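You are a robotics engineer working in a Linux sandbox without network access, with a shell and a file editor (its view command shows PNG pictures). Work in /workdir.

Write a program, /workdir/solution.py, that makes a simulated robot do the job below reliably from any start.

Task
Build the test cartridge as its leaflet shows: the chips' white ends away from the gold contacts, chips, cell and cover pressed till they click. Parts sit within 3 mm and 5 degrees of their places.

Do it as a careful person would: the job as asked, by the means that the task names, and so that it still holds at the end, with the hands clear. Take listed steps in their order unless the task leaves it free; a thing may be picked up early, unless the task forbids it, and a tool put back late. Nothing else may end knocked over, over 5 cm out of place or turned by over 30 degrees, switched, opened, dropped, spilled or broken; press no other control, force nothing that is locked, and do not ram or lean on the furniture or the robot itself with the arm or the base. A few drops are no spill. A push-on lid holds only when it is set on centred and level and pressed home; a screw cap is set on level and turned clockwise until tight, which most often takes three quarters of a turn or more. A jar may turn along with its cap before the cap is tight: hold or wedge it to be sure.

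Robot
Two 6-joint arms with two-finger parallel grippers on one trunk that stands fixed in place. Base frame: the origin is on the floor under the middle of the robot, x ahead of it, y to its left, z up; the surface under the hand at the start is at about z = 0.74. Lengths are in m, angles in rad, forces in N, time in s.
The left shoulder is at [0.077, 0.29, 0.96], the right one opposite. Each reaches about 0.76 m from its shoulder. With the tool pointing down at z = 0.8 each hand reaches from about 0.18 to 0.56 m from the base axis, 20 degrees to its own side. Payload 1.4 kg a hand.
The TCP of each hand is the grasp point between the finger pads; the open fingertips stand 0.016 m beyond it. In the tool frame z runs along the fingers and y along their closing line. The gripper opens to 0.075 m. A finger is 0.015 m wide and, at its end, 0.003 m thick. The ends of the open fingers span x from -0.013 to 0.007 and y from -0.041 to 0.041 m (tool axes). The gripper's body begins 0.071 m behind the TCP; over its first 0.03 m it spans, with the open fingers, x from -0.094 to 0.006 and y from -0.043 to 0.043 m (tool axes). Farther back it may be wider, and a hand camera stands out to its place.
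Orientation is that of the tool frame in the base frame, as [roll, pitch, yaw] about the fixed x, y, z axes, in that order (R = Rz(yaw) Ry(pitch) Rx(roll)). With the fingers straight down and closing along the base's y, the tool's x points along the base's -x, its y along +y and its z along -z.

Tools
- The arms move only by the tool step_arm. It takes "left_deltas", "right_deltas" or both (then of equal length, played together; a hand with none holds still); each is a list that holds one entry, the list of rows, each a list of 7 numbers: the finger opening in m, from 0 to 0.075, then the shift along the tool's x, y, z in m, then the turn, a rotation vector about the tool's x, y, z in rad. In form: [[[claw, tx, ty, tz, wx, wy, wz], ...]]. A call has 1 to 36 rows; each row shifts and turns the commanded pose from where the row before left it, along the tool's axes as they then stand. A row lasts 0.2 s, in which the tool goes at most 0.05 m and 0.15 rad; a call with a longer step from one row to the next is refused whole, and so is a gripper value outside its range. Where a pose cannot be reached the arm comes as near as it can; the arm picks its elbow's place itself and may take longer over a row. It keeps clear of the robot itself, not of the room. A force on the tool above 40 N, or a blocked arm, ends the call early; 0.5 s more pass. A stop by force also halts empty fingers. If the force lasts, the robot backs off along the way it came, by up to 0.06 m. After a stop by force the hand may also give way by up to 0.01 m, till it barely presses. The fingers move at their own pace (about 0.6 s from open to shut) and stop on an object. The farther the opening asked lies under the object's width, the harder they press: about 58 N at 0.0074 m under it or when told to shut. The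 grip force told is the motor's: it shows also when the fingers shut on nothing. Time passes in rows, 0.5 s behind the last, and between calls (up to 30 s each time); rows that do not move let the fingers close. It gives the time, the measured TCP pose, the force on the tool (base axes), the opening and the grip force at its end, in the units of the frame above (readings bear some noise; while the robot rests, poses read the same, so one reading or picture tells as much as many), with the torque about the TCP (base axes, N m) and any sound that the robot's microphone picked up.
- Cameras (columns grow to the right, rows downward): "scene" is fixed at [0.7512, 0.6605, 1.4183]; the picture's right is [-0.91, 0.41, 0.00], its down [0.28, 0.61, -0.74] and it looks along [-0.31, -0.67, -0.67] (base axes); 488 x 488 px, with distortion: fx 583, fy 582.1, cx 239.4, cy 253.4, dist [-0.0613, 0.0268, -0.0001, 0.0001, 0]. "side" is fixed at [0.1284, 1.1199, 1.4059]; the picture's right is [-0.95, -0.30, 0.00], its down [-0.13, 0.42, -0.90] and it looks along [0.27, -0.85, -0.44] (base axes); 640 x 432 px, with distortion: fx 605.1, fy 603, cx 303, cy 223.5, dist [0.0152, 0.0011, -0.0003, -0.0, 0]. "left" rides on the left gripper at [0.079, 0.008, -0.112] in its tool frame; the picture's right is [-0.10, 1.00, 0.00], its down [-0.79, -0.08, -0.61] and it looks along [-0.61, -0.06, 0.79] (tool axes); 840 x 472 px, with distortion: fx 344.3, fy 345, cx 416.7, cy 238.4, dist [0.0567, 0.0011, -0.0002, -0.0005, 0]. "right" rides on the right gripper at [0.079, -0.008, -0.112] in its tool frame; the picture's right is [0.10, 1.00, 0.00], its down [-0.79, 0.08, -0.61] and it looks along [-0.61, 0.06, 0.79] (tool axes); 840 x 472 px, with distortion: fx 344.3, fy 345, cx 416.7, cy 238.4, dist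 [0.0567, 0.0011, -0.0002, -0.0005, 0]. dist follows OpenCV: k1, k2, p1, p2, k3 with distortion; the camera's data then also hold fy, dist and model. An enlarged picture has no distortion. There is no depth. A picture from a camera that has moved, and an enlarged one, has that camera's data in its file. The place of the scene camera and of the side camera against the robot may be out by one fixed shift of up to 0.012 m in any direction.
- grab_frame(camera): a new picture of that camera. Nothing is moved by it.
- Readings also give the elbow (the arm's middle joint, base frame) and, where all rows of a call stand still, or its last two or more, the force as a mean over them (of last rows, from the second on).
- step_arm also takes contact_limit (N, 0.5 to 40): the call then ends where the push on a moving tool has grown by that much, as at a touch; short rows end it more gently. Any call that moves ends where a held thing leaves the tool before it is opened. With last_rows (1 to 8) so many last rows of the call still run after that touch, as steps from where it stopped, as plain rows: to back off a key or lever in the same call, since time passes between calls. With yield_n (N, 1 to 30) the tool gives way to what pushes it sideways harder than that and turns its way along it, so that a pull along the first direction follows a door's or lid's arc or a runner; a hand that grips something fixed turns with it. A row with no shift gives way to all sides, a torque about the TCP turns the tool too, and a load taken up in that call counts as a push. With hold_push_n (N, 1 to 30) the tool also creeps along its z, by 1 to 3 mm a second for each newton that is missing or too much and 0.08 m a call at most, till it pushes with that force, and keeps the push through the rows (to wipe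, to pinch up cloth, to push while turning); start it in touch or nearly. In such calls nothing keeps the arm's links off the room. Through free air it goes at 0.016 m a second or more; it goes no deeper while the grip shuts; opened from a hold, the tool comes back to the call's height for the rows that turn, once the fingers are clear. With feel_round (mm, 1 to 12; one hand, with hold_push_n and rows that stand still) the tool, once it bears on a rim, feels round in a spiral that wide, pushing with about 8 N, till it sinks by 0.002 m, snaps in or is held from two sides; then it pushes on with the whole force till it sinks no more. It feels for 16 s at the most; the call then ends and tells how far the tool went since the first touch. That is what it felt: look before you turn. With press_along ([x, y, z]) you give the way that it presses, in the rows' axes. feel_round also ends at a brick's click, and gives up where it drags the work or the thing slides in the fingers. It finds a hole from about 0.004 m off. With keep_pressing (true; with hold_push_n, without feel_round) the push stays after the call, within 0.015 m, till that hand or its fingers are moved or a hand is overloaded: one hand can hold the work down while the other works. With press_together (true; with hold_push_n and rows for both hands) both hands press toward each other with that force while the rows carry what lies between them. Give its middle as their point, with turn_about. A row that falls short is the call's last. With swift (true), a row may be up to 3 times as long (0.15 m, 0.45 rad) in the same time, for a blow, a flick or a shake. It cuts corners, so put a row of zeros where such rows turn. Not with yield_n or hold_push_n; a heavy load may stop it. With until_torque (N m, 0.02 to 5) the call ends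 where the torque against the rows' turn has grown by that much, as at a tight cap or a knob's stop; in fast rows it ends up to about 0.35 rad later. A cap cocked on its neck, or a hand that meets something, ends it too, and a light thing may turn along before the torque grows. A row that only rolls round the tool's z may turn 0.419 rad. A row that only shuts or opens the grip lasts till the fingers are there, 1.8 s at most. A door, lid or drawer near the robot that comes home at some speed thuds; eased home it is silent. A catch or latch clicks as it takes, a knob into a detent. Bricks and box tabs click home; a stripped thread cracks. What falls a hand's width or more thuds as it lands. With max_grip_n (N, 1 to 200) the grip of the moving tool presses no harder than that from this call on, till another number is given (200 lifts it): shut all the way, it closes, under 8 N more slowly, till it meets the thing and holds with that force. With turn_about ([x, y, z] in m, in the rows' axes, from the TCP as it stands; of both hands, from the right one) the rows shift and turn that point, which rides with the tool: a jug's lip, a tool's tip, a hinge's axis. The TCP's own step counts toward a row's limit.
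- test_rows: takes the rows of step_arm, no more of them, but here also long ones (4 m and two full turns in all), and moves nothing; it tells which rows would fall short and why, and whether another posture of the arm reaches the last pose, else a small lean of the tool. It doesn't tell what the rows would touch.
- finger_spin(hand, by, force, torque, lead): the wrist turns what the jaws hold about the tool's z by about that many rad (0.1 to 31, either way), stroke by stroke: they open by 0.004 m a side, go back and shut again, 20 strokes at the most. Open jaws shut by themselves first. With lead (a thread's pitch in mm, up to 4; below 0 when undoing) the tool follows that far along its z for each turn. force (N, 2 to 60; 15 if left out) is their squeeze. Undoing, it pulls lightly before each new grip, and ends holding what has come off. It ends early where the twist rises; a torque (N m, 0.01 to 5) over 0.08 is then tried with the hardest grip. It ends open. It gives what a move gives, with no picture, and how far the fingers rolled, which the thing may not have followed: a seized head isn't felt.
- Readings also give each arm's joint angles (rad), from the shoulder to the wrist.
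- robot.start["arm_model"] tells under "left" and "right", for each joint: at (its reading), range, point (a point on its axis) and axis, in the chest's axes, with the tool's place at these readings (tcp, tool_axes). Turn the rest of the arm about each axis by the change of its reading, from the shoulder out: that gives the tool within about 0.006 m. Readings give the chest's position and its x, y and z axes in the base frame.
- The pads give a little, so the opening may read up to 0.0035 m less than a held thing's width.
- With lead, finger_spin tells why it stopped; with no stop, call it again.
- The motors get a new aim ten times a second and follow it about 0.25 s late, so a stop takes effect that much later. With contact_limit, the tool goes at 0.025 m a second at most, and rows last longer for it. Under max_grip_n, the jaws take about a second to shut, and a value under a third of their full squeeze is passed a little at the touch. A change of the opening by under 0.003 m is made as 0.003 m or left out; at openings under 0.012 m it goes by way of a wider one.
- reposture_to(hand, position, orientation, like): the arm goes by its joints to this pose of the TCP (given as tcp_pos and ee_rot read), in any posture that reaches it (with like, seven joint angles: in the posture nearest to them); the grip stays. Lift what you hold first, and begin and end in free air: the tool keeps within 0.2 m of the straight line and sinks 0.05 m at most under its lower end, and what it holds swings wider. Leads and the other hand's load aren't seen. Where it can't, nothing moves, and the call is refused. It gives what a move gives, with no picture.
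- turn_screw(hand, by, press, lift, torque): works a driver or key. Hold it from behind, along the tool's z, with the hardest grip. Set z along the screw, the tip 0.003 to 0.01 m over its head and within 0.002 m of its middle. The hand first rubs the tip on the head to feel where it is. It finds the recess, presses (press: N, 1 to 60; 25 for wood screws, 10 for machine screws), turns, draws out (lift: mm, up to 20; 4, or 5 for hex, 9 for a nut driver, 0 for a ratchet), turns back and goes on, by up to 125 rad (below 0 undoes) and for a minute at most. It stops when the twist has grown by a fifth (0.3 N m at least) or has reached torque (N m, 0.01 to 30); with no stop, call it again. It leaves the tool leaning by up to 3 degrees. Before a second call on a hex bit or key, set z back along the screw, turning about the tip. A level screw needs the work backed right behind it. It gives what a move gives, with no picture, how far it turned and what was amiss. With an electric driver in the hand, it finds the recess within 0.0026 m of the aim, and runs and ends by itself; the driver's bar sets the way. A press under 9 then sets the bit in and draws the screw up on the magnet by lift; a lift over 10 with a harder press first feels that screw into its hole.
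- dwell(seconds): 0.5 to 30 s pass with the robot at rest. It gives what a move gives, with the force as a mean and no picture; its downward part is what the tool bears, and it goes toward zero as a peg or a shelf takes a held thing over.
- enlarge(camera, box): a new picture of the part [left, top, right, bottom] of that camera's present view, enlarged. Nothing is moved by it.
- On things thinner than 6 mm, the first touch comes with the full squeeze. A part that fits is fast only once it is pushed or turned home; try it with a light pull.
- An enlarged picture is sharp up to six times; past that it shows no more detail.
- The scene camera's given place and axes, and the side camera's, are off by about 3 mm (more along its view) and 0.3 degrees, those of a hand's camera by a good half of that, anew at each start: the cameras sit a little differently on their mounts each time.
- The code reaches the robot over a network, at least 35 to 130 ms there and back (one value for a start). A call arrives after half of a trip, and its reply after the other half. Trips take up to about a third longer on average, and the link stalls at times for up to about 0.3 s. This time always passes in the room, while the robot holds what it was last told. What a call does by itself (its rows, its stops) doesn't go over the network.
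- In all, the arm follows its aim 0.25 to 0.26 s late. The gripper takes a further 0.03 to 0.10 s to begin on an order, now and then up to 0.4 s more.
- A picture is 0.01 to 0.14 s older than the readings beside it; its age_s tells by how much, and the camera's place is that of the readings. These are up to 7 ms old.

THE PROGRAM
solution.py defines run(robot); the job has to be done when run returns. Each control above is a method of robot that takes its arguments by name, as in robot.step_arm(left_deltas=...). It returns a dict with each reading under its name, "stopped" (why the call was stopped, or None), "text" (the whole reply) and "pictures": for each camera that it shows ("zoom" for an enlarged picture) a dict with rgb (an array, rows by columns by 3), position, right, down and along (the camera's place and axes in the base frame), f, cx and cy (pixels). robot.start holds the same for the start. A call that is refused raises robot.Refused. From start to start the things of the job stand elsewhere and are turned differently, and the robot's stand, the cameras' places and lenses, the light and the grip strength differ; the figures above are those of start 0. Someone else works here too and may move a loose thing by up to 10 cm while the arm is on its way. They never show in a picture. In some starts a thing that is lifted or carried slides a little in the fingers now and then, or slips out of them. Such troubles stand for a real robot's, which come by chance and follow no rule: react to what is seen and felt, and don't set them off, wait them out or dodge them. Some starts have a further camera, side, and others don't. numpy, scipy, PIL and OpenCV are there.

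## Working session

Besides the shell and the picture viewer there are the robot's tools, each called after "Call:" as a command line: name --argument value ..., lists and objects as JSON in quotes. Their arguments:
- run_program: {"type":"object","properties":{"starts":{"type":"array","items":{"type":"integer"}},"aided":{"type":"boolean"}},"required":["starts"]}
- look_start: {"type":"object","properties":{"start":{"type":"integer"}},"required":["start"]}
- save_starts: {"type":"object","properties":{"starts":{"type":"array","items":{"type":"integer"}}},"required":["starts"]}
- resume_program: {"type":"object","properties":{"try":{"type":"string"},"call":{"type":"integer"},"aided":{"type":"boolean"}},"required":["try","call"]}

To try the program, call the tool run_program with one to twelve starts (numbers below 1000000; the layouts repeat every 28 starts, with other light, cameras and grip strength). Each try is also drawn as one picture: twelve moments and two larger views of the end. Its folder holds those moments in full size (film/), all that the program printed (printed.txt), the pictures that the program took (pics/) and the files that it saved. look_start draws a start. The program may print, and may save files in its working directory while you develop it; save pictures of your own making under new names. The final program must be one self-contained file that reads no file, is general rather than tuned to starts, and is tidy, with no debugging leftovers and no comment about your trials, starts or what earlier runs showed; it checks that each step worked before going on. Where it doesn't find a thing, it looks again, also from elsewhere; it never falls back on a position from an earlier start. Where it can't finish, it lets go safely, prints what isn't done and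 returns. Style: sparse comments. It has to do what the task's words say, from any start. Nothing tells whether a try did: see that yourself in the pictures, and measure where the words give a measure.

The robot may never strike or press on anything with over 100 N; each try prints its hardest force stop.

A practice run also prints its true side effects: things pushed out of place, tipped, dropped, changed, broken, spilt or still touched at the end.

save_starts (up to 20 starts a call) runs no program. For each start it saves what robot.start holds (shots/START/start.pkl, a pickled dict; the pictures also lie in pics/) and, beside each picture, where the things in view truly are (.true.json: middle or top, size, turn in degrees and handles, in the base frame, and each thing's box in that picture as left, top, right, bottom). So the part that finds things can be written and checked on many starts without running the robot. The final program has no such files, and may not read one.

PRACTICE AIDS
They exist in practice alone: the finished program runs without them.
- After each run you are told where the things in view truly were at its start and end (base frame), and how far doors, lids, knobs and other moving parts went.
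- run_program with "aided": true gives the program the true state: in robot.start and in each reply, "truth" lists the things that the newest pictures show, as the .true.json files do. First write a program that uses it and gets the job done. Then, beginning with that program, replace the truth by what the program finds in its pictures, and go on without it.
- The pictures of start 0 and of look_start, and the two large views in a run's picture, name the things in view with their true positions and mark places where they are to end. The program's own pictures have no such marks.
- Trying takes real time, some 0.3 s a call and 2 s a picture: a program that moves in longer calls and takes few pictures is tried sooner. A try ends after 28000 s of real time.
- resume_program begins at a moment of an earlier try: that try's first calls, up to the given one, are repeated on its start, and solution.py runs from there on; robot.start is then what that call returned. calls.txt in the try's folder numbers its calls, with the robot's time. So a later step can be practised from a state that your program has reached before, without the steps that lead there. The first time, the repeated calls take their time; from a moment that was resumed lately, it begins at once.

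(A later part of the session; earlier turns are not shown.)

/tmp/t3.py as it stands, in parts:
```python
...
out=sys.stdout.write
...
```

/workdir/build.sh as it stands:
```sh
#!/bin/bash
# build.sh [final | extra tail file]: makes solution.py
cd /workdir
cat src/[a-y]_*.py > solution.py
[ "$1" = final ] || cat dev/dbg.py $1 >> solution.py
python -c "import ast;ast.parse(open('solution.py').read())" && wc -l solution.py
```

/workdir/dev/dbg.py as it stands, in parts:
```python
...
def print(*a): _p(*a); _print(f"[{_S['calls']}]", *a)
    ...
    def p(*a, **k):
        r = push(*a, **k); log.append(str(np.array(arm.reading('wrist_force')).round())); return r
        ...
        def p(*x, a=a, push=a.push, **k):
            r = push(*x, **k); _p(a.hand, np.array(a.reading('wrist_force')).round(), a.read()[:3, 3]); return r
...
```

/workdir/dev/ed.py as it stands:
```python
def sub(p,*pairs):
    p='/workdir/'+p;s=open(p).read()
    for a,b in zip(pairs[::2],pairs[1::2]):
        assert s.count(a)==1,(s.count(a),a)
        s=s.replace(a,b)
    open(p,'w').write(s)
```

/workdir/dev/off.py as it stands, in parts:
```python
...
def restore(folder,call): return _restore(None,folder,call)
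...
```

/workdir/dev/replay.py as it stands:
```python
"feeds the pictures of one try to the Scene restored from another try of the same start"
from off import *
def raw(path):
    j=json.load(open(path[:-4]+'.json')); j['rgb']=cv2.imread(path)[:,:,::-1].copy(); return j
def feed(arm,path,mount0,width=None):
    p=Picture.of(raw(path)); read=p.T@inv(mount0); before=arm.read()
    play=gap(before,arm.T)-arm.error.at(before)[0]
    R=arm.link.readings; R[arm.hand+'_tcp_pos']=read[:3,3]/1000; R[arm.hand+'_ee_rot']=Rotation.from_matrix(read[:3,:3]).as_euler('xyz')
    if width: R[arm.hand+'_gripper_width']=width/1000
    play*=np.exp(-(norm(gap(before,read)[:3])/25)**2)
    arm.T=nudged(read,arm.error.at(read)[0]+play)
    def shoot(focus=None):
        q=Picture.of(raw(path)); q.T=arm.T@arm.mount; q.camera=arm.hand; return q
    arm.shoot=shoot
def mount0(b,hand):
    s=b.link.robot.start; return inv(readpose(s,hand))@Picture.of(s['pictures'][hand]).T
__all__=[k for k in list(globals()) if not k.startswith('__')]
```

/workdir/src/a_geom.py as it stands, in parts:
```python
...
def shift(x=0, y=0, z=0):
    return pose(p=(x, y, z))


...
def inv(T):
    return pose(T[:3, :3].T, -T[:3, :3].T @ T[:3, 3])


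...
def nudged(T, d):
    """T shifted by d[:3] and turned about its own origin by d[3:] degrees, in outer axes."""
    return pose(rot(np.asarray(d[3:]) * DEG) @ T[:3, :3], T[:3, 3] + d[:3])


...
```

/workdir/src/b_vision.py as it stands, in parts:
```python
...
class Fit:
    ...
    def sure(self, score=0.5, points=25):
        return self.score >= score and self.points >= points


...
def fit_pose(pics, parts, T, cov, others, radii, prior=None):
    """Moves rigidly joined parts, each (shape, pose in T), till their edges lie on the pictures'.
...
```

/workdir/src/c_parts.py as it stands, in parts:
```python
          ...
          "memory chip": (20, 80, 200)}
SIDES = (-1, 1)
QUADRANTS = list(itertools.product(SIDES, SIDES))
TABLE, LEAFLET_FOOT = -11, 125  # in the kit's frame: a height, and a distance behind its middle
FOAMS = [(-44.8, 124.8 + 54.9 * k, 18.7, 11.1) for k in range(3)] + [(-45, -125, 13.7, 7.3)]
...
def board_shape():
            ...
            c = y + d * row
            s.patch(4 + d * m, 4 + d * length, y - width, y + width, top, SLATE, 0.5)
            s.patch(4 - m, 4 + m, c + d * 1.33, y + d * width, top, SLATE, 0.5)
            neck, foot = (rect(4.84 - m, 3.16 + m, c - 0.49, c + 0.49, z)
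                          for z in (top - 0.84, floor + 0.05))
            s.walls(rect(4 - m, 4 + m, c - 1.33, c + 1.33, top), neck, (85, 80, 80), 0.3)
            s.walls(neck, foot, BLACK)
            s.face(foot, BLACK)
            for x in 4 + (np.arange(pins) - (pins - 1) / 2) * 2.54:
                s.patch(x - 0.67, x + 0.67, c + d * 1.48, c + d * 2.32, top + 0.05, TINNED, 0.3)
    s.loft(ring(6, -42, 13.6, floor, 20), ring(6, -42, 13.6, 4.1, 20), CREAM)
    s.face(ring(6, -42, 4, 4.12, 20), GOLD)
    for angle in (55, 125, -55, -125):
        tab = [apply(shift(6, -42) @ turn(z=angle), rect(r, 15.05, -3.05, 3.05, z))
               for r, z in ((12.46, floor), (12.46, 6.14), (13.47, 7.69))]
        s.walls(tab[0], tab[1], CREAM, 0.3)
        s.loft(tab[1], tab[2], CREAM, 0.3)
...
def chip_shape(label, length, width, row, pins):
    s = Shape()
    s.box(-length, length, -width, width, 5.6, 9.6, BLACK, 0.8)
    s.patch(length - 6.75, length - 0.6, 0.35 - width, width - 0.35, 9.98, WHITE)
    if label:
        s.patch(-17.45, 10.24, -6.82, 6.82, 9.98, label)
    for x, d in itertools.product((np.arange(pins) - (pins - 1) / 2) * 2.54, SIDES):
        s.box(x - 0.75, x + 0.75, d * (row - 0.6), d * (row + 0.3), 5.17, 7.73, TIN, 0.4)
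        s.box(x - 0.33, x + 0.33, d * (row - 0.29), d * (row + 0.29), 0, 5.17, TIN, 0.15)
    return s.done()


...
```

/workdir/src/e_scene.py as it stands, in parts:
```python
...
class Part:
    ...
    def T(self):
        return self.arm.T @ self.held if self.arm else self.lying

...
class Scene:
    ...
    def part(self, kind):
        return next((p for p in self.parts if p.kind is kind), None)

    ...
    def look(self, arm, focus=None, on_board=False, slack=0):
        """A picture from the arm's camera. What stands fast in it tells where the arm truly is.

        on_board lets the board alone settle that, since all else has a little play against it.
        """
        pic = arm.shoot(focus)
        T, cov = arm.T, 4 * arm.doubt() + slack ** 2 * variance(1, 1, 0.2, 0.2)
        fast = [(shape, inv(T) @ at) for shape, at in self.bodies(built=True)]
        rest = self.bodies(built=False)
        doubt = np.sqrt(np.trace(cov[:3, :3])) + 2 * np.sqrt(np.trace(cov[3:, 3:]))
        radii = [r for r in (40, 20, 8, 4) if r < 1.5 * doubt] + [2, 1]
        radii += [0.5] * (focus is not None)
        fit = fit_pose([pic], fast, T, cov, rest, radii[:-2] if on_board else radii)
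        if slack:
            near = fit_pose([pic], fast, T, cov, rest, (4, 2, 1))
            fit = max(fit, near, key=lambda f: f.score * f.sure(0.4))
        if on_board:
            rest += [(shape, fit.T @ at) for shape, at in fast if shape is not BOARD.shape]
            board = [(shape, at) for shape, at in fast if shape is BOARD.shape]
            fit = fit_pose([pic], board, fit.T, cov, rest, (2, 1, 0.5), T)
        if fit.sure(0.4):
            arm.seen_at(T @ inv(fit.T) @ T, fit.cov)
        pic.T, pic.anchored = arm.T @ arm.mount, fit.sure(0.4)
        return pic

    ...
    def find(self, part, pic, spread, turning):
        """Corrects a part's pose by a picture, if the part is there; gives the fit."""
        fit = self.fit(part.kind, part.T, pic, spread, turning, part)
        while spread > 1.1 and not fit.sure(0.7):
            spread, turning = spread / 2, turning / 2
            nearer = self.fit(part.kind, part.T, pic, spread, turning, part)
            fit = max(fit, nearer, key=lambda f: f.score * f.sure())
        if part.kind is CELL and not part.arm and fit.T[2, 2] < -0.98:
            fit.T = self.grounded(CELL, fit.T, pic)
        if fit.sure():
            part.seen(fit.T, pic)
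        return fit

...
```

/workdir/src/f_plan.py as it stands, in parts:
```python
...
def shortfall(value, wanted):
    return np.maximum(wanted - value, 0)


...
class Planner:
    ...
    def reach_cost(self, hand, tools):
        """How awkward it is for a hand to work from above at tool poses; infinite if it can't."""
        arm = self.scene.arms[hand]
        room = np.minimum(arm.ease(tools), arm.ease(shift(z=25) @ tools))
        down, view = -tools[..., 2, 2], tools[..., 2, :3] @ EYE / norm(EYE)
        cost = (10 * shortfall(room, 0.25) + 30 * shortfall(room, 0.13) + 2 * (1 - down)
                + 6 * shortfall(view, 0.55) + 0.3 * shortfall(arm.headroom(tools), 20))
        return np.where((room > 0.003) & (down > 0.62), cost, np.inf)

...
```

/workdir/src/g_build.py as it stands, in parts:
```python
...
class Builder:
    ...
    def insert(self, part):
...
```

```bash
cd /workdir && cat src/g_build.py
```

```text
# ---------------------------------------------------------------- building

class Builder:
    # Looked at in turn, these spots show all of the bench that is within reach.
    SPOTS = [(510, 140), (510, -130), (600, 260), (380, 30), (600, -120), (430, 380), (420, -330),
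             (600, 400), (600, 50), (330, 250)]
    GRIP_FORCE, FIRM_GRIP = 25, 45
    PRESS_FORCES = (22, 26, 32)
    COVER_FORCE = 2  # pushed harder in the grip, the cover would tip the cartridge in its jig

    def __init__(self, robot):
        self.link = Link(robot)
        self.scene = Scene(self.link)
        self.plan = Planner(self.scene)
        self.arms, self.parked, self.lost_at = self.scene.arms, set(), []

    # ---- moving

    def other(self, arm):
        return next(a for a in self.arms.values() if a is not arm)

    def load(self, arm):
        return next((p for p in self.scene.parts if p.arm is arm), None)

    def check(self, arm, reply):
        part = self.load(arm)
        if part and arm.width() < 3:
            raise Trouble(f"the {part.kind.name} slipped out of the fingers")
        if reply["stopped"]:
            raise Trouble(reply["stopped"])

    def raised(self, arm, T):
        """T, or so much higher that the gripper and its load pass over everything."""
        P, part = hand_points(T, arm.width()), self.load(arm)
        if part:
            P = np.vstack([P, apply(T @ part.held, part.kind.corners)])
        return shift(z=max(0, Scene.TABLE_HEIGHT + 46 - P[:, 2].min())) @ T

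    def travel(self, arm, T, claw=None):
        """Goes to T, by way of an easy posture if the direct way is barred."""
        self.parked.discard(arm)
        self.check(arm, arm.follow(self.route(arm, T), claw))
        if arm.cut_short and norm(gap(arm.T, T)) > 20:
            for goal in (tool_pose((330, 300 * HANDS[arm.hand], 900)), T):
                self.check(arm, arm.follow(self.route(arm, goal)))
        if arm.adrift or norm(gap(arm.aim, arm.read())[:3]) > 14:
            arm.restate_aim()

    def route(self, arm, T):
        """Up, across by the joints so that the wrist turns the way it can, and down."""
        start, end = self.raised(arm, arm.T), self.raised(arm, T)
        q0, q1 = joints_for(arm.hand, start), joints_for(arm.hand, end)
        step = 30 if self.load(arm) else 42
        if np.isnan(q0 + q1).any():
            across = between(start, end, step, 7)
        else:
            rows = np.ceil(1.3 * max(norm(gap(start, end)[:3]) / step, norm(q1 - q0) / 0.14)) + 1
            share = (1 - np.cos(np.linspace(0, np.pi, int(rows) + 1)[1:])) / 2
            share = 0.5 * share + 0.5 * np.arange(1, rows + 1) / rows
            across = [self.raised(arm, forward(arm.hand, q0 + (q1 - q0) * s)[0]) for s in share]
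        return between(arm.T, start, 20, 7) + across + between(end, T, 20, 7)

    def park(self, arm):
        if arm not in self.parked:
            self.travel(arm, tool_pose((280, 410 * HANDS[arm.hand], 950)))
            self.parked.add(arm)

    def take_turn(self, hand):
        self.park(self.other(self.arms[hand]))
        return self.arms[hand]

    def home(self, arm, now, target, marks, back, tolerance, observe):
        """Corrects the arm until the marks of the pose now() lie on those of target().

        Gives how far it is still out along back, the way it came from.
        """
        aim = shift(z=0.8) @ arm.reading_for(target() @ inv(now()) @ arm.T)
        for attempt in range(16):
            self.check(arm, arm.settle(aim, 7 * back))
            observe()
            off = apply(now(), marks) - apply(target(), marks)
            along = off @ back
            aside = np.linalg.norm(off - np.outer(along, back), axis=1).max()
            allowed = tolerance * min(1 + 0.1 * attempt, 2.1)
            if aside < allowed and abs(along.mean()) < 3 and np.ptp(along) < 1.8:
                return along.mean()
            gain = max(0.45, 0.7 ** attempt)
            aim = nudged(now(), gain * gap(now(), target())) @ inv(now()) @ arm.aim
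        raise Trouble("the hand does not come to its place")

    # ---- looking

    def prepare(self):
        for arm in self.arms.values():
            self.park(arm)
            arm.calibrate()
        self.scene.find_kit()
        for spot in self.SPOTS:
            if self.scene.kit is None:
                arm = self.view(spot, 400)
                self.scene.find_kit(arm.shoot())
        if self.scene.kit is None:
            raise Trouble("the kit is not to be seen")
        self.orient()

    def orient(self):
        """Each arm learns its error afresh from afar, where no foam block passes for another."""
        for arm in self.arms.values():
            arm.error.sightings.clear()
        for spot in reversed(self.SPOTS[:2]):
            self.scene.locate(self.view(spot, 460))

    def view(self, spot, distance):
        hand, T = viewpoint((*spot[:2], Scene.TABLE_HEIGHT), distance)
        arm = self.take_turn(hand)
        self.travel(arm, T, 0)
        return arm

    def survey(self, kinds, patience=3):
        """Looks from one place after another until these kinds are found."""
        views = [(spot, 300) for spot in self.lost_at] + [(spot, 460) for spot in self.SPOTS]
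        self.lost_at = []
        for spot, distance in views:
            if not self.scene.missing(kinds):
                break
            self.scene.search(self.view(spot, distance), KINDS, patience)

    def forget(self, part):
        self.lost_at.append(part.middle())
        self.scene.lost[part.kind] = part.T
        self.scene.parts.remove(part)

    def observe(self, arm, part, spread=2, turning=4, at_work=False):
        """A close look at a part and, at_work, at its seat too."""
        also = [Part(part.kind, self.scene.seat(part.kind)).around(10)] if at_work else []
        wider = max(6, 2 * spread)
        for again, margin, doubt in ((False, 2 + 2 * spread, (spread, turning)),
                                     (True, 3 * wider, (wider, 14))):
            if again and (at_work or part.arm is not arm):
                self.scene.locate(arm, 10)
            focus = np.vstack([part.around(margin), *also])
            on_board = part.kind.on is BOARD
            pic = self.scene.look(arm, focus, on_board) if at_work else arm.shoot(focus)
            if (again or pic.anchored or not at_work) and self.scene.find(part, pic, *doubt).sure():
                return pic
        if not part.arm and not part.clicked:
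            self.forget(part)
        raise Trouble(f"the {part.kind.name} is not where it was")

    def examine(self, arm, part, spread, at_work=False):
        """A first look from near, which also tells a chip's kind and which way round it lies."""
        self.scene.locate(arm)
        pic = self.observe(arm, part, spread, 8, at_work)
        if part.kind in CHIPS and facing(part.T, pic) > LEGIBLE:
            self.scene.read(part, pic, 1.2, 3)

    def misfit(self, part):
        """How far the part's corners are from their places: sideways, and its middle in height."""
        seat = self.scene.seat(part.kind)
        off = apply(inv(seat) @ part.T, part.kind.feet) - part.kind.feet
        return np.linalg.norm(off[:, :2], axis=1).max(), off[:, 2].mean(), tilt(inv(seat) @ part.T)

    def perched(self, part):
        """Whether the part is in its place, even if it rocks there on what it has to snap past."""
        aside, high, slant = self.misfit(part)
        if part.kind.presses and part.kind is not UNREAD_CHIP and not part.jammed:
            return aside < 2.2 + slant / 8 and high < part.kind.proud + 5 and slant < 35
        return self.seated(part)

    def entered(self, part, tolerance):
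        aside, high, slant = self.misfit(part)
        return aside < tolerance and high < (5.9 if part.kind.presses else 4.2) and slant < 18

    def seated(self, part):
        aside, high, slant = self.misfit(part)
        level = -2 < high < 1.1 + 1.5 * part.clicked and slant < 3
        return part.kind is not UNREAD_CHIP and aside < 2.2 and level

    # ---- handling

    def close_on(self, arm, part, G, width, back):
        """Lines the fingers up with grip G from a little way back, moves in and shuts them."""
        P = hand_points(part.T @ G, width + Planner.SPARE_TO_TAKE)
        clear = (apply(part.T, part.kind.corners) @ back).max() - (P @ back).min() + 3
        solids = self.scene.solids(part)
        heights = clear + np.arange(0, 24, 4)
        hover = next((h for h in heights if clearance(P + h * back, solids) > 5), clear)
        marks = lattice((-6, 6, -width / 2, width / 2, TIP, TIP), 100)
        out = self.home(arm, lambda: arm.T, lambda: shift(*hover * back) @ part.T @ G, marks, back,
                        1.2, lambda: self.observe(arm, part))
        arm.push(-(hover + out) * back, 2)
        for attempt in range(5):
            self.observe(arm, part, 1.2, 3)
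            off = gap(arm.T, part.T @ G)[:3]
            deep, near = off @ back, norm(off) < 2.8 + 0.4 * attempt
            if near and -0.9 - 0.1 * attempt < deep < 1.2 + 0.5 * attempt:
                break
            if norm(off) > 7 - attempt or attempt == 4:
                raise Trouble(f"the fingers do not get round the {part.kind.name}")
            arm.push(0.6 * off + 0.5 * min(deep, 0) * back)
        if not self.shut(arm, width, back):
            raise Trouble(f"the fingers missed the {part.kind.name}")

    def shut(self, arm, width, back):
        """Whether the fingers close to that width.

        Stopped just short, they hold the foam too; shut too far, they were not deep enough.
        """
        for attempt in range(6):
            arm.grip(0, max_grip_n=self.GRIP_FORCE)
            reached = arm.width()
            if min(width - 4.5, 0.83 * width) < reached < width + 0.35:
                return True
            arm.grip(max(width, reached) + 6)
            if reached > width + 2 or reached < width and attempt > 1:
                break
            arm.push((1.5 if reached > width else -2.5) * back)
        return False

    def pick(self, part):
        chosen = None
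        for _ in range(4):
            costs = self.plan.pick(part)
            hand = min(costs, key=lambda h: costs[h].min())
            if part.misses > 1 or not np.isfinite(costs[hand].min()):
                self.dislodge(part)
                raise Trouble(f"the {part.kind.name} could not be gripped where it lay")
            if chosen and costs[chosen[0]][chosen[1]] < costs[hand].min() + 1.2:
                break
            chosen = hand, costs[hand].argmin()
            arm, grip = self.take_turn(hand), chosen[1]
            self.travel(arm, self.raised(arm, shift(z=28) @ part.T @ part.kind.grips[grip]),
                        part.kind.widths[grip] + Planner.SPARE_TO_TAKE)
            self.examine(arm, part, 5)
        G = part.kind.grips[grip]
        back = self.way_up(part.T @ G)
        part.misses += 1
        self.close_on(arm, part, G, part.kind.widths[grip], back)
        part.misses = 0
        part.put(part.T @ G @ inv(part.kind.holds[grip]), arm)
        if part.kind in CHIPS and self.scene.wedged(part):
            self.pull_free(part)
        else:
            self.check(arm, arm.push(16 * back, 2))
        self.observe(arm, part, 2.5, 6)

    def dislodge(self, part):
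        """Pushes a part away from what keeps the fingers off it."""
        hand, tool, way = self.plan.sweep(part)
        if hand:
            arm = self.take_turn(hand)
            self.travel(arm, shift(z=35) @ tool, 0)
            self.scene.locate(arm)
            self.observe(arm, part, 5, 8)
            out = self.home(arm, lambda: arm.T, lambda: shift(z=16) @ tool, [[0, 0, TIP]], UP, 1.5,
                            lambda: self.scene.look(arm))
            arm.push(-(16 + out) * UP, 2)
            arm.push(way, 8)
            part.put(shift(*0.7 * way) @ part.T)
        self.forget(part)

    def pull_free(self, part):
        """Rocks a wedged part out under a light pull while the other hand holds the kit down."""
        arm, holder, free = part.arm, self.other(part.arm), False
        tool = self.plan.hold_down(part, holder.hand)
        if tool is not None:
            self.travel(holder, shift(z=25) @ tool, 0)
            self.scene.locate(holder)
            holder.go(shift(z=3) @ tool)
            holder.bear(holder.downward(tool[:3, 3]), 27, [6] + [3] * 12)
            arm.grip(0, max_grip_n=self.FIRM_GRIP)
            start, rest, low = arm.aim, arm.lift_force(), arm.T[2, 3]
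            for _ in range(16):
                rise = 5 * (rest - arm.lift_force() < 10)
                aim = shift(*-rise * arm.downward(part.middle())) @ arm.aim
                stopped = arm.command([nudged(aim, np.r_[0, 0, 0, angle * part.T[:3, 1]])
                                       for angle in (7, 0, -7, 0) * 2])["stopped"]
                free = not stopped and arm.T[2, 3] > low + 14 and rest - arm.lift_force() < 7
                if stopped or free:
                    break
            if not free:
                arm.command(between(arm.aim, start, 10, 5))
            holder.go(shift(z=25) @ tool, step=10)
            self.park(holder)
        if not free:
            self.let_go(arm, 16 * self.way_up(arm.T))
            raise Trouble(f"the {part.kind.name} sticks in the foam")
        self.scene.follow_kit()

    @staticmethod
    def way_up(tool):
        """Upward, as far as that lies in the plane of the pads."""
        up = UP - tool[2, 1] * tool[:3, 1]
        return up / norm(up)

    def let_go(self, arm, back, spare=Planner.SPARE_TO_LEAVE):
        part = self.load(arm)
        if part:
            part.put(part.T)
        arm.grip(arm.width() + 1 + spare)
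        arm.push(back, 2)

    def lay_down(self, part, place):
        arm = part.arm
        self.travel(arm, shift(z=22) @ place @ inv(part.held))
        self.scene.locate(arm)
        self.observe(arm, part, 2.5, 6)
        self.check(arm, arm.go(shift(z=6) @ place @ inv(part.held)))
        self.scene.locate(arm)
        arm.push([0, 0, place[2, 3] - part.T[2, 3] - 2.5], 4)
        self.let_go(arm, 18 * self.way_up(arm.T))
        part.put(shift(z=place[2, 3] - part.T[2, 3]) @ part.T)
        self.observe(arm, part, 4, 8)

    def hand_over(self, part):
        """Turns a part over by passing it from hand to hand."""
        giver, taker = part.arm, self.other(part.arm)
        place, grip = self.plan.meeting(part, taker.hand)
        if place is None:
            raise Trouble(f"there is no way to turn the {part.kind.name} over")
        G, width = part.kind.holds[grip], part.kind.widths[grip]
        self.travel(giver, place @ inv(part.held))
        self.observe(giver, part, 2.5, 6)
        self.travel(taker, part.T @ G @ shift(z=-75), width + Planner.SPARE_TO_TAKE)
        self.check(taker, taker.go(part.T @ G @ shift(z=-45)))
        self.scene.find_holder(part, self.scene.locate(taker))
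        supposed = part.held
        if not any(self.scene.read(part, taker.shoot(part.around(2 * spread)), spread, 8)
                   for spread in (6, 12)):
            raise Trouble(f"the {part.kind.name} cannot be made out in the other hand")
        G = inv(part.held) @ supposed @ G
        self.close_on(taker, part, G, width, -(part.T @ G)[:3, 2])
        part.put(part.T, taker)
        self.let_go(giver, -70 * giver.T[:3, 2], 12)
        self.park(giver)
        self.observe(taker, part, 3, 8)

    def fetch(self, part):
        """Ends with the part held in a way that suits its seat."""
        for attempt in range(4):
            self.pick(part)
            for turned in (False, True):
                direct = self.plan.seat_cost(part.arm.hand, part, self.plan.present_grip(part))[0]
                if part.unread:
                    direct = np.inf
                if direct < Planner.REGRIP + 1 + 3 * attempt:
                    return
                detour, place = self.plan.place_to_lay(part)
                if direct < detour + Planner.REGRIP + 1:
                    return
                if np.isfinite(detour):
                    self.lay_down(part, place)
                    break
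                if turned or part.held[2, 2] < -0.3:
                    raise Trouble(f"the {part.kind.name} is badly held")
                self.hand_over(part)
        raise Trouble(f"no grip on the {part.kind.name} suits its place")

    def insert(self, part):
        arm, kind = part.arm, part.kind
        creep = 0.65 if kind.on is BOARD else 0.3
        tolerance = 0.7 if kind.on is SHELL else 0.5

        def above():
            return shift(*creep * arm.inward()[:2], kind.hover) @ self.scene.seat(kind)

        def observe(spread=2):
            if not self.observe(arm, part, spread, 2 * spread, True).anchored:
                if kind.on:
                    self.scene.part(kind.on).built = False
                raise Trouble(f"the place for the {kind.name} is not to be seen")

        for _ in range(2):
            self.travel(arm, shift(z=16) @ above() @ inv(part.held))
            if self.scene.locate(arm).anchored or not self.scene.follow_kit():
                break
        observe(3)
        for allowed in (1.3, 1.5, 1.7):
            out = self.home(arm, lambda: part.T, above, kind.feet, UP, tolerance, observe)
            arm.push(-(kind.hover + out - kind.proud + 2.5) * UP, 4)
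            observe()
            if self.entered(part, allowed):
                clicks = self.link.clicks
                if kind.presses:
                    arm.grip(0, max_grip_n=self.FIRM_GRIP)
                    force = self.COVER_FORCE if kind is COVER else self.PRESS_FORCES[0]
                    self.bear_down(arm, part, force)
                spare = Planner.SPARE_TO_LEAVE * (2 if kind is COVER else 1)
                self.let_go(arm, 16 * self.way_up(arm.T), spare)
                part.clicked, part.jammed = self.link.clicks > clicks, False
                self.observe(arm, part, 2, 8, True)
                return arm
            self.check(arm, arm.push((kind.hover + 6) * UP, 2))
        raise Trouble(f"the {kind.name} does not go in")

    def bear_down(self, arm, part, force):
        """Pushes a part down and toward the middle of its seat, and eases off again."""
        start, off = arm.aim, gap(self.scene.seat(part.kind), part.T)[:2]
        way = arm.downward(part.middle()) - 0.35 * np.r_[off.clip(-1, 1), 0]
        arm.bear(way, force, [8] + [4] * 6)
        for aim in between(arm.aim, start, 4.5, 5):
            arm.command([aim])
            if arm.lift_force() < 1.5:
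                break

    def press(self, part, last):
        """Presses on the part with both fingertips till it clicks."""
        hand, tool, opening = self.plan.press(part, last)
        arm, height = self.take_turn(hand), part.kind.proud + 6
        self.travel(arm, shift(z=height + 10) @ tool, opening)
        self.scene.locate(arm)
        clicks = self.link.clicks
        for force in self.PRESS_FORCES:
            self.home(arm, lambda: arm.T, lambda: shift(z=height) @ tool, [[0, 0, TIP]], UP, 1.0,
                      lambda: self.scene.look(arm, part.around(14), part.kind.on is BOARD))
            arm.push(-(height - part.kind.proud + 2) * UP, 3)
            self.bear_down(arm, part, force)
            self.check(arm, arm.go(shift(z=height + 12) @ tool))
            part.clicked |= self.link.clicks > clicks
            self.observe(arm, part, 2, 8, True)
            if part.clicked or not self.perched(part):
                return
        part.jammed = self.misfit(part)[1] > 2

    def install(self, part):
        if not part.clicked:
            arm = self.inspect(part) if self.perched(part) else None
            if not self.perched(part):
                self.fetch(part)
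                arm = self.insert(part)
            done = part.clicked and self.seated(part)
            if part.kind.presses and self.perched(part) and not done:
                self.press(part, arm)
        if not (part.clicked or self.seated(part)):
            raise Trouble(f"the {part.kind.name} does not sit in its place")
        self.scene.build_in(part)

    def inspect(self, part):
        arm = self.view(part.middle(), 160 + 2 * part.kind.radius)
        self.examine(arm, part, 3, part.kind.on is BOARD)
        return arm

    def recover(self):
        """Lays down what is still held and lifts both hands clear."""
        for arm in sorted(self.arms.values(), key=lambda a: self.load(a) is not None):
            for _ in range(3):
                try:
                    self.withdraw(arm)
                    break
                except Trouble as trouble:
                    print("Trouble:", trouble)

    def withdraw(self, arm):
        part = self.load(arm)
        if part:
            arm.grip(0)
        if arm not in self.parked:
            arm.push(-25 * arm.T[:3, 2] if arm.T[2, 2] > -0.6 else 20 * self.way_up(arm.T), 2)
        if part and arm.width() < 3:
            self.forget(part)
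        elif part:
            self.set_aside(part)
        self.park(arm)

    def set_aside(self, part):
        arm = part.arm
        self.scene.follow_kit()
        cost, place = self.plan.place_to_leave(part)
        if np.isfinite(cost):
            self.travel(arm, shift(z=25) @ place @ inv(part.held))
        arm.push([0, 0, -(part.middle()[2] - Scene.TABLE_HEIGHT + 10)], 20, contact_limit=12)
        self.let_go(arm, 25 * self.way_up(arm.T), 10)
        self.forget(part)

    def next_part(self, kinds):
        """The part of this step that is easiest to fetch."""
        self.survey(kinds, 5)
        todo = [p for p in self.scene.parts if not p.built
                and (p.kind in kinds or p.kind is UNREAD_CHIP and kinds is BIG_CHIPS)]
        if not todo:
            raise Trouble(f"the {self.scene.missing(kinds)[0].name} is not to be found")
        return todo[0] if len(todo) == 1 else min(todo, key=self.effort)

    def effort(self, part):
        return -1 if self.perched(part) else min(map(np.min, self.plan.pick(part).values()))

    def unbuilt(self, kinds):
        built = self.scene.fastened + [part.kind for part in self.scene.parts if part.built]
        return [kind for kind in kinds if kind not in built]

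    def build(self):
        self.prepare()
        self.survey(KINDS)
        troubles = [0] * len(STEPS)
        while self.unbuilt(KINDS):
            step = next(k for k, kinds in enumerate(STEPS) if self.unbuilt(kinds))
            try:
                self.install(self.next_part(STEPS[step]))
            except Trouble as trouble:
                print("Trouble:", trouble)
                troubles[step] += 1
                if troubles[step] > 4 + 2 * len(STEPS[step]):
                    raise
                self.recover()
                self.scene.follow_kit()
                if troubles[step] % 2 == 0:
                    self.orient()


def run(robot):
    builder = Builder(robot)
    try:
        builder.build()
    except Trouble as trouble:
        print("Giving up:", trouble)
    builder.recover()
    left = ", ".join(kind.name for kind in builder.unbuilt(KINDS))
    print(f"Not fitted: {left}" if left else "The cartridge is built.")
```

```bash
cd /workdir && cp -r src src_065 2>/dev/null; python - <<'E'
import sys; sys.path.insert(0,'dev')
from ed import sub
sub('src/c_parts.py',
'''SIDES = (-1, 1)
''','''SIDES = (-1, 1)
PITCH = 2.54  # of the chips' pins
''',
'4 + (np.arange(pins) - (pins - 1) / 2) * 2.54:','4 + (np.arange(pins) - (pins - 1) / 2) * PITCH:',
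'(np.arange(pins) - (pins - 1) / 2) * 2.54, SIDES)','(np.arange(pins) - (pins - 1) / 2) * PITCH, SIDES)')
sub('src/e_scene.py',
'''        if on_board:
            rest += [(shape''','''        if on_board:
            # The sockets' rows of contacts also match a few pins out.
            steps = [shift(*k * PITCH * self.kit[:3, 0]) @ fit.T for k in range(-3, 4)]
            fit = max((fit_pose([pic], fast, step, cov, rest, (1,)) for step in steps),
                      key=lambda f: f.score)
            rest += [(shape''',
'''        fit = self.fit(part.kind, part.T, pic, spread, turning, part)
        while spread''','''        fit = self.fit(part.kind, part.T, pic, spread, turning, part)
        if spread < 6 and not fit.sure(0.7):
            farther = self.fit(part.kind, part.T, pic, 6, 14, part)
            if farther.sure(max(0.7, fit.score + 0.1)):
                fit = farther
        while spread''')
sub('src/f_plan.py','30 * shortfall(room, 0.13)','45 * shortfall(room, 0.13)')
E
sed -n '/^def fit_pose/,/^$/p' src/b_vision.py | head -80; grep -n "class Fit" -A16 src/b_vision.py; cat dev/off.py; ls /tmp/*.py | tail -20; ls -t /tmp/*.py | head -5
```

```text
def fit_pose(pics, parts, T, cov, others, radii, prior=None):
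    """Moves rigidly joined parts, each (shape, pose in T), till their edges lie on the pictures'.

261:class Fit:
262-    """A pose T found in pictures. score: the share of its edges that are there."""
263-
264-    def __init__(self, T, score=0.0, points=0, cov=None):
265-        self.T, self.score, self.points = T, score, points
266-        self.cov = np.eye(6) * 1e4 if cov is None else cov
267-
268-    def sure(self, score=0.5, points=25):
269-        return self.score >= score and self.points >= points
270-
271-
272-def variance(xy, z, lean, yaw):
273-    return np.diag(np.array([xy, xy, z, lean, lean, yaw], float) ** 2)
274-
275-
276-def fit_pose(pics, parts, T, cov, others, radii, prior=None):
277-    """Moves rigidly joined parts, each (shape, pose in T), till their edges lie on the pictures'.
"offline: a Builder restored from a saved state"
from lib import *
exec(open('/workdir/dev/dbg.py').read().split('_DUMP = False')[0].split('@_wrap(Link')[0])
src=open('/workdir/dev/dbg.py').read()
exec(src[src.index('_KINDS ='):src.index('def _trace')])
def desc(G):
    lean=np.arcsin(np.clip(G[2,0],-1,1))/DEG
    return 'yaw%4d lean%4d'%(np.arctan2(-G[0,1],G[1,1])/DEG,-lean)
def restore(folder,call): return _restore(None,folder,call)
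np.set_printoptions(precision=2,suppress=True,linewidth=170)
def load(path):
    d=pickle.load(open(path,'rb'));p=Picture.__new__(Picture);p.__dict__.update(d['pic']);d['pic']=p
    if p.rgb.ndim<3: p.rgb=cv2.imdecode(p.rgb,1)[:,:,::-1].copy()
    return d
def scene_of(d):
    st=d['state'];S=Scene.__new__(Scene);S.kit=st['kit'];S.fastened=[_KINDS[n] for n in st.get('fastened',[])];S.doubtful=[];S.lost={};S.parts=[];S.arms={}
    for h,(T,w) in st['arms'].items():
        a=Arm.__new__(Arm);a.hand=h;a.T=T;a.width=lambda w=w:w;S.arms[h]=a
    for n,T,b,h in st['parts']:
        p=Part(_KINDS[n],T);p.built=b;p.put(T,h and S.arms[h]);S.parts.append(p)
    part=min([p for p in S.parts if p.kind.name==d['name']] or [Part(_KINDS[d['name']],d['T'])],key=lambda p:norm(gap(p.T,d['T']))) if 'name' in d else None
    return S,part
def others_of(st,but=None):
    B=[(KIT,st['kit'])]+[(_KINDS[n].shape,T) for n,T,b,h in st['parts'] if n!=but]
    for T,w in st['arms'].values(): B+=finger_bodies(T,w)+[(PALM,T)]
    return B
def refit(d,shape=None,T=None,spread=2,turning=4):
    k=_KINDS[d['name']];m=shift(*k.middle);T=d['T'] if T is None else T
    f=fit_pose([d['pic']],[(shape or k.shape,inv(m))],T@m,variance(spread,spread,turning,turning),others_of(d['state'],d['name']),[r for r in (12,6,3) if r<=2.5*spread]+[1.5,.8,.5]);f.T=f.T@inv(m);return f
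__all__=[k for k in list(globals()) if not k.startswith('__')]
/tmp/e3.py
/tmp/e4.py
/tmp/e5.py
/tmp/mk.py
/tmp/q.py
/tmp/q2.py
/tmp/t.py
/tmp/t1.py
/tmp/t10.py
/tmp/t2.py
/tmp/t3.py
/tmp/t4.py
/tmp/t5.py
/tmp/t6.py
/tmp/t7.py
/tmp/t8.py
/tmp/t9.py
/tmp/tail.py
/tmp/tidy.py
/tmp/v1.py
/tmp/q.py
/tmp/t.py
/tmp/e.py
/tmp/q2.py
/tmp/tail.py
```

```bash
cd /workdir && cat /tmp/q.py; echo ------; cat /tmp/t.py; echo -----; sed -n 276,339p src/b_vision.py; cat dev/lib.py | head -20
```

```text
import re,glob,numpy as np,collections
R=collections.defaultdict(list)
for f in sorted(glob.glob('runs/0[5-6]*_start*/log.txt')):
    name=None
    for l in open(f):
        m=re.match(r'\[ *(\d+)\] ([A-Z_]{4,}) ?(\w+)?',l)
        if m: name=m.group(3) if m.group(2)=='PICK' else None; shut=False
        if 'SHUT' in l: shut=True
        m=re.search(r'gripped ([\d.]+) \[(.*?)\]',l)
        if m and name: R[name].append((float(m.group(2).split()[2]),float(m.group(1)),shut))
for k,v in R.items():
    a=np.array(v); print(k,len(a),np.percentile(a[:,0],[2,10,50,90,98]).round(2),'shut',a[:,2].sum())
a=np.array(R['coin'])
for lo,hi in ((-3,-.5),(-.5,0),(0,.4),(.4,.7),(.7,3)):
    k=(a[:,0]>=lo)&(a[:,0]<hi); print(lo,hi,k.sum(),np.percentile(a[k,1],[0,50,100]))
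------
import sys,re; sys.path.insert(0,'/workdir/dev')
from replay import *
L=open('/workdir/runs/066_start169/log.txt').read(); call=int(re.search(r'\[ *(\d+)\] PICK coin',L).group(1))
b=restore('066_start169',call); S=b.scene
part=[p for p in S.parts if p.kind is CELL][0]
D='/workdir/runs/065_start169/pics/'
arm=b.arms['right']; m0=mount0(b,'right'); ims=[]
for n in ['311_right','312_zoom','314_zoom','316_zoom']:
    feed(arm,D+n+'.png',m0,34.5); zoom='zoom' in n
    pic=arm.shoot() if zoom else S.look(arm)
    if zoom:
        f=S.find(part,pic,5 if n[:3]=='312' else 2,8); print(n,'%.2f'%f.score,part.T[:3,3],tilt(part.T),'tool in cell',(inv(part.T)@arm.T)[:3,3],desc(arm.T))
        P=apply(inv(part.T),hand_points(arm.T,34.5)); k=P[:,2]<5; print('  pad x',apply(inv(arm.T)@part.T,[0,0,2.6]),'low',P[:,2].min())
    ims.append(overlay(pic,S.bodies())[0])
show(ims,2,800)
-----
def fit_pose(pics, parts, T, cov, others, radii, prior=None):
    """Moves rigidly joined parts, each (shape, pose in T), till their edges lie on the pictures'.

    cov is the spread of the pose about prior (T if left out), radii the search width per round.
    """
    prior = T if prior is None else prior
    stiffness, rng = np.linalg.inv(cov), np.random.default_rng(0)
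    reach, fit = 12, Fit(T)
    for radius in radii:
        moving = [(s, T @ at) for s, at in parts]
        corners = np.concatenate([apply(at, s.quads.reshape(-1, 3)) for s, at in moving])
        found = []
        for pic in pics:
            C = apply(inv(pic.T), corners)
            size = pic.fx / max(60, norm(T[:3, 3] - pic.T[:3, 3]))
            scale = min(1, (reach - 1) / (radius * size))
            uv, border = pic.pixels(C), (reach + 6) / scale
            if C[:, 2].min() < 5:
                uv = np.array([[0, 0], [pic.w, pic.h]])
            part = pic.cut(uv.min(0) - border, uv.max(0) + border, scale)
            e = part and match_edges(part, moving, others, reach)
            if e:
                found.append(e)
        if not found:
            fit = Fit(T)
            continue
        P, pull, like, weight = (np.concatenate([e[k] for e in found])
                                 for k in ("P", "pull", "like", "weight"))
        J = np.c_[pull, np.cross(P - T[:3, 3], pull) * DEG]
        to_prior = gap(T, prior)
        d = coarse_step(J, like, weight, stiffness, to_prior, radius, rng)
        for width in (2.0, 1.5, 1.0, 1.0):
            offset, good = best_offsets(like, J @ d, width * 1.5)
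            miss = (offset - J @ d) / width
            w = weight * (good.clip(0.4, 1) - 0.4) / 0.6 / (1 + miss ** 2) ** 2
            trust = 3 * min(1, 150 / max(w.sum(), 1))
            H = trust * (J.T * w) @ J + stiffness
            d = np.linalg.solve(H, trust * (J.T * w) @ offset + stiffness @ to_prior)
        T = nudged(T, d)
        hit = (good.clip(0.4, 0.8) - 0.4) / 0.4 * np.exp(-0.5 * ((offset - J @ d) / 1.5) ** 2)
        fit = Fit(T, (hit * weight).sum() / weight.sum(), int((hit > 0.5).sum()), np.linalg.inv(H))
    return fit


def coarse_step(J, like, weight, stiffness, to_prior, radius, rng):
    """Searches at random for the nudge that puts most edges on a match."""
    pick = rng.permutation(len(J))[:400]
    J, like, weight = J[pick], np.maximum(like[pick], 0) ** 2, weight[pick] / weight[pick].sum()
    reach, rows = like.shape[1] // 2, np.arange(len(J))
    widest = min(reach, 1.5 * radius * np.median(np.linalg.norm(J[:, :3], axis=1)))
    cov = np.linalg.inv(stiffness + (J.T * weight) @ J / (0.35 * widest) ** 2)
    root = np.linalg.cholesky(cov)
    seeds = np.zeros((1, 6))
    for size, blur in ((1, 1.6), (0.45, 1.1), (0.2, 0.7), (0.1, 0.5)):
        table = np.pad(cv2.GaussianBlur(like, (9, 1), blur), ((0, 0), (1, 1)))
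        parents = seeds[rng.integers(len(seeds), size=500)]
        tries = np.vstack([seeds, parents + size * rng.normal(size=(500, 6)) @ root.T])
        k = np.rint(tries @ J.T).clip(-reach - 1, reach + 1).astype(int) + reach + 1
        off = tries - to_prior
        merit = table[rows, k] @ weight - 0.002 * ((off @ stiffness) * off).sum(1)
        seeds = tries[np.argsort(-merit)[:12]]
    return seeds[0]


import sys,os,pickle,json,glob,time
sys.path.insert(0,'/workdir/dev')
for f in sorted(glob.glob('/workdir/src/[a-y]_*.py')): exec(compile(open(f).read(),f,'exec'))
from mont import mont
np.set_printoptions(precision=2,suppress=True,linewidth=170)
def readpose(s,h): return pose(Rotation.from_euler('xyz',s[h+'_ee_rot']).as_matrix(),np.array(s[h+'_tcp_pos'])*1000)
def overlay(pic,bodies,count=None,scale=1):
    d=Drawing(pic,bodies);e=d.outline(count or len(bodies),4)
    im=cv2.resize(pic.rgb[:,:,::-1],None,fx=scale,fy=scale).copy()
    for u,v in np.rint((e['uv']+.5)*scale-.5).astype(int): im[v,u]=(255,0,255)
    return im,np.clip(d.rgb[:,:,::-1],0,255).astype('u1')
def show(ims,cols=2,w=None): mont(ims,'/workdir/view/a.png',cols,w)
class Spy:
    "records every call and reply"
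    def __init__(s,robot): s.robot=robot;s.start=robot.start;s.Refused=robot.Refused;s.log=[('start',{},robot.start)]
    def __getattr__(s,name):
        def call(**kw):
            r=getattr(s.robot,name)(**kw);s.log.append((name,kw,r));return r
        return call
    def note(s,tag,**kw): s.log.append(('note',dict(tag=tag,**kw),{}))
```

```bash
cd /workdir && cat > /tmp/t.py <<'E'
import sys,re; sys.path.insert(0,'/workdir/dev')
from replay import *
b=restore('066_start168',122); S=b.scene
D='/workdir/runs/065_start168/pics/'
arm=b.arms['left']; m0=mount0(b,'left')
print([(p.kind.name,p.built,p.arm and p.arm.hand) for p in S.parts], [k.name for k in S.fastened])
feed(arm,D+'161_left.png',m0); S.look(arm)
rng=np.random.default_rng(1)
import copy
for n in ['162','165','167','169','172','174','177']:
    feed(arm,D+n+'_zoom.png',m0)
    base=arm.T.copy(); sight=list(arm.error.sightings)
    res=[]
    t=time.time()
    for k in range(5):
        arm.error.sightings[:]=sight
        arm.T=nudged(base,np.r_[rng.normal(size=3)*[2.0,2.0,0.7],0,0,0]*(k>0))
        pic=S.look(arm,np.zeros((1,3)),True)
        res.append((inv(S.kit)@arm.T)[:3,3])
        if k==0: keep=arm.T.copy(); s2=list(arm.error.sightings)
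    arm.T=keep; arm.error.sightings[:]=s2
    res=np.array(res); print(n,res[0],np.abs(res-res[0]).max(0),pic.anchored,'%.1fs'%((time.time()-t)/5))
E
python /tmp/t.py; grep -n "class .*Error" -A45 src/d_arm.py | head -70
```

```text
[122] [('bottom shell', True, None), ('board', True, None), ('logic chip', False, None), ('coin cell', False, None), ('cover', False, None), ('picture chip', False, 'left'), ('big chip', False, None)] ['program chip']
[122] 162 [-12.92  21.92  53.14] [0.22 0.03 0.01] True 0.6s
49:class ArmError:
50-    """A Gaussian process over the arm's postures for how far the tool is from its reading."""
51-
52-    PLAY = 0.12
53-
54-    def __init__(self, hand):
55-        self.hand, self.sightings = hand, []
56-
57-    def features(self, T):
58-        q = joints_for(self.hand, T)
59-        if np.isnan(q).any():
60-            to_shoulder = [60, 300 * HANDS[self.hand], 960] - T[:3, 3]
61-            q = joints_for(self.hand, shift(*0.1 * to_shoulder) @ T)
62-        q = np.nan_to_num(q)
63-        _, points, axes = forward(self.hand, q)
64-        J = np.c_[np.cross(axes, T[:3, 3] - points) * DEG, axes].T
65-        lever = np.linalg.norm(T[:2, 3] - points[:, :2], axis=1) / 400
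66-        tool = np.kron(np.diag([2.0, 2.0]), T[:3, :3])
67-        frame = np.diag([8, 8, 4, 0.3, 0.3, 0.6])
68-        frame[:2, 5] = np.array([-T[1, 3], T[0, 3] - 500]) * 0.6 * DEG
69-        return q, J, np.c_[0.7 * J, 0.7 * (J * lever)[:, 1:4], tool, frame]
70-
71-    @staticmethod
72-    def kernel(a, b):
73-        near = np.exp(-0.5 * ((a[0] - b[0]) ** 2).sum() / 0.7 ** 2)
74-        return a[2] @ b[2].T + near * 0.25 ** 2 * a[1] @ b[1].T
75-
76-    def learn(self, read, true, cov):
77-        f, error = self.features(read), gap(read, true)
78-        noise = cov + self.PLAY ** 2 * f[1] @ f[1].T + variance(0.2, 0.2, 0.05, 0.05)
79-        kept = [s for s in self.sightings for apart in [norm(s[0][0] - f[0])]
80-                if (apart > 0.08 or np.trace(s[2]) < 0.5 * np.trace(noise))
81-                and norm((s[1] - error) * [1, 1, 1, 3, 3, 3]) < 7 + 30 * apart]
82-        self.sightings = kept[-29:] + [(f, error, noise)]
83-        self.inverse = np.linalg.inv(np.block([
84-            [self.kernel(a[0], b[0]) + a[2] * (a is b) for b in self.sightings]
85-            for a in self.sightings]))
86-
87-    def at(self, T):
88-        """The error to expect at the reading T, and its covariance."""
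89-        f = self.features(T)
90-        cov = self.kernel(f, f) + self.PLAY ** 2 * f[1] @ f[1].T
91-        if not self.sightings:
92-            return np.zeros(6), cov
93-        K = np.hstack([self.kernel(f, s[0]) for s in self.sightings])
94-        gain = K @ self.inverse/workdir/src/e_scene.py:268: RuntimeWarning: invalid value encountered in sqrt
  doubt = np.sqrt(np.trace(cov[:3, :3])) + 2 * np.sqrt(np.trace(cov[3:, 3:]))
Traceback (most recent call last):
  File "/tmp/t.py", line 18, in <module>
    pic=S.look(arm,np.zeros((1,3)),True)
  File "/workdir/src/e_scene.py", line 271, in look
    fit = fit_pose([pic], fast, T, cov, rest, radii[:-2] if on_board else radii)
  File "/workdir/src/b_vision.py", line 306, in fit_pose
    d = coarse_step(J, like, weight, stiffness, to_prior, radius, rng)
  File "/workdir/src/b_vision.py", line 327, in coarse_step
    root = np.linalg.cholesky(cov)
numpy.linalg.LinAlgError: Matrix is not positive definite
```

```bash
cd /workdir && sed -i 's/sight=list(arm.error.sightings)/sight=dict(arm.error.__dict__)/; s/arm.error.sightings\[:\]=sight/arm.error.__dict__.update(sight)/; s/s2=list(arm.error.sightings)/s2=dict(arm.error.__dict__)/; s/arm.error.sightings\[:\]=s2/arm.error.__dict__.update(s2)/' /tmp/t.py && python /tmp/t.py
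```

```text
[122] [('bottom shell', True, None), ('board', True, None), ('logic chip', False, None), ('coin cell', False, None), ('cover', False, None), ('picture chip', False, 'left'), ('big chip', False, None)] ['program chip']
[122] 162 [-12.92  21.92  53.14] [0.24 0.04 0.01] True 0.6s
[122] 165 [-10.37  25.58  36.55] [6.   5.06 0.4 ] True 0.7s
[122] 167 [-11.24  23.97  35.92] [0.16 0.02 0.01] True 0.7s
[122] 169 [-10.51  23.82  32.73] [0.06 0.02 0.01] True 0.7s
[122] 172 [-8.8  22.71 37.3 ] [0.09 0.02 0.02] True 0.7s
[122] 174 [-4.13 23.34 36.5 ] [0.04 0.01 0.03] True 0.7s
[122] 177 [-3.37 22.95 33.03] [0.03 0.02 0.01] True 0.7s
```

```bash
cd /workdir && sed -i "s/res.append((inv(S.kit)@arm.T)\[:3,3\])/res.append((inv(S.kit)@arm.T)[:3,3]); n=='165' and print(k,res[-1],pic.anchored,gap(base,T0)[:3])/; s/^        pic=S.look(arm,np.zeros/        T0=arm.T; pic=S.look(arm,np.zeros/" /tmp/t.py && python /tmp/t.py 2>&1 | sed -n 2,9p
```

```text
[122] 162 [-12.92  21.92  53.14] [0.24 0.04 0.01] True 0.7s
[122] 0 [-10.37  25.58  36.55] True [0. 0. 0.]
[122] 1 [-10.43  25.58  36.55] True [-1.56 -0.51  0.01]
[122] 2 [-10.39  25.58  36.55] True [-0.55  2.59  0.7 ]
[122] 3 [-16.37  20.51  36.15] False [-5.42 -3.78 -0.12]
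[122] 4 [-10.4   25.58  36.55] True [-0.84  0.43  0.15]
[122] 165 [-10.37  25.58  36.55] [6.   5.06 0.4 ] True 0.7s
[122] 167 [-11.24  23.97  35.92] [0.16 0.02 0.01] True 0.7s
```

```bash
cd /workdir && ./build.sh
```

```text
2453 solution.py
```

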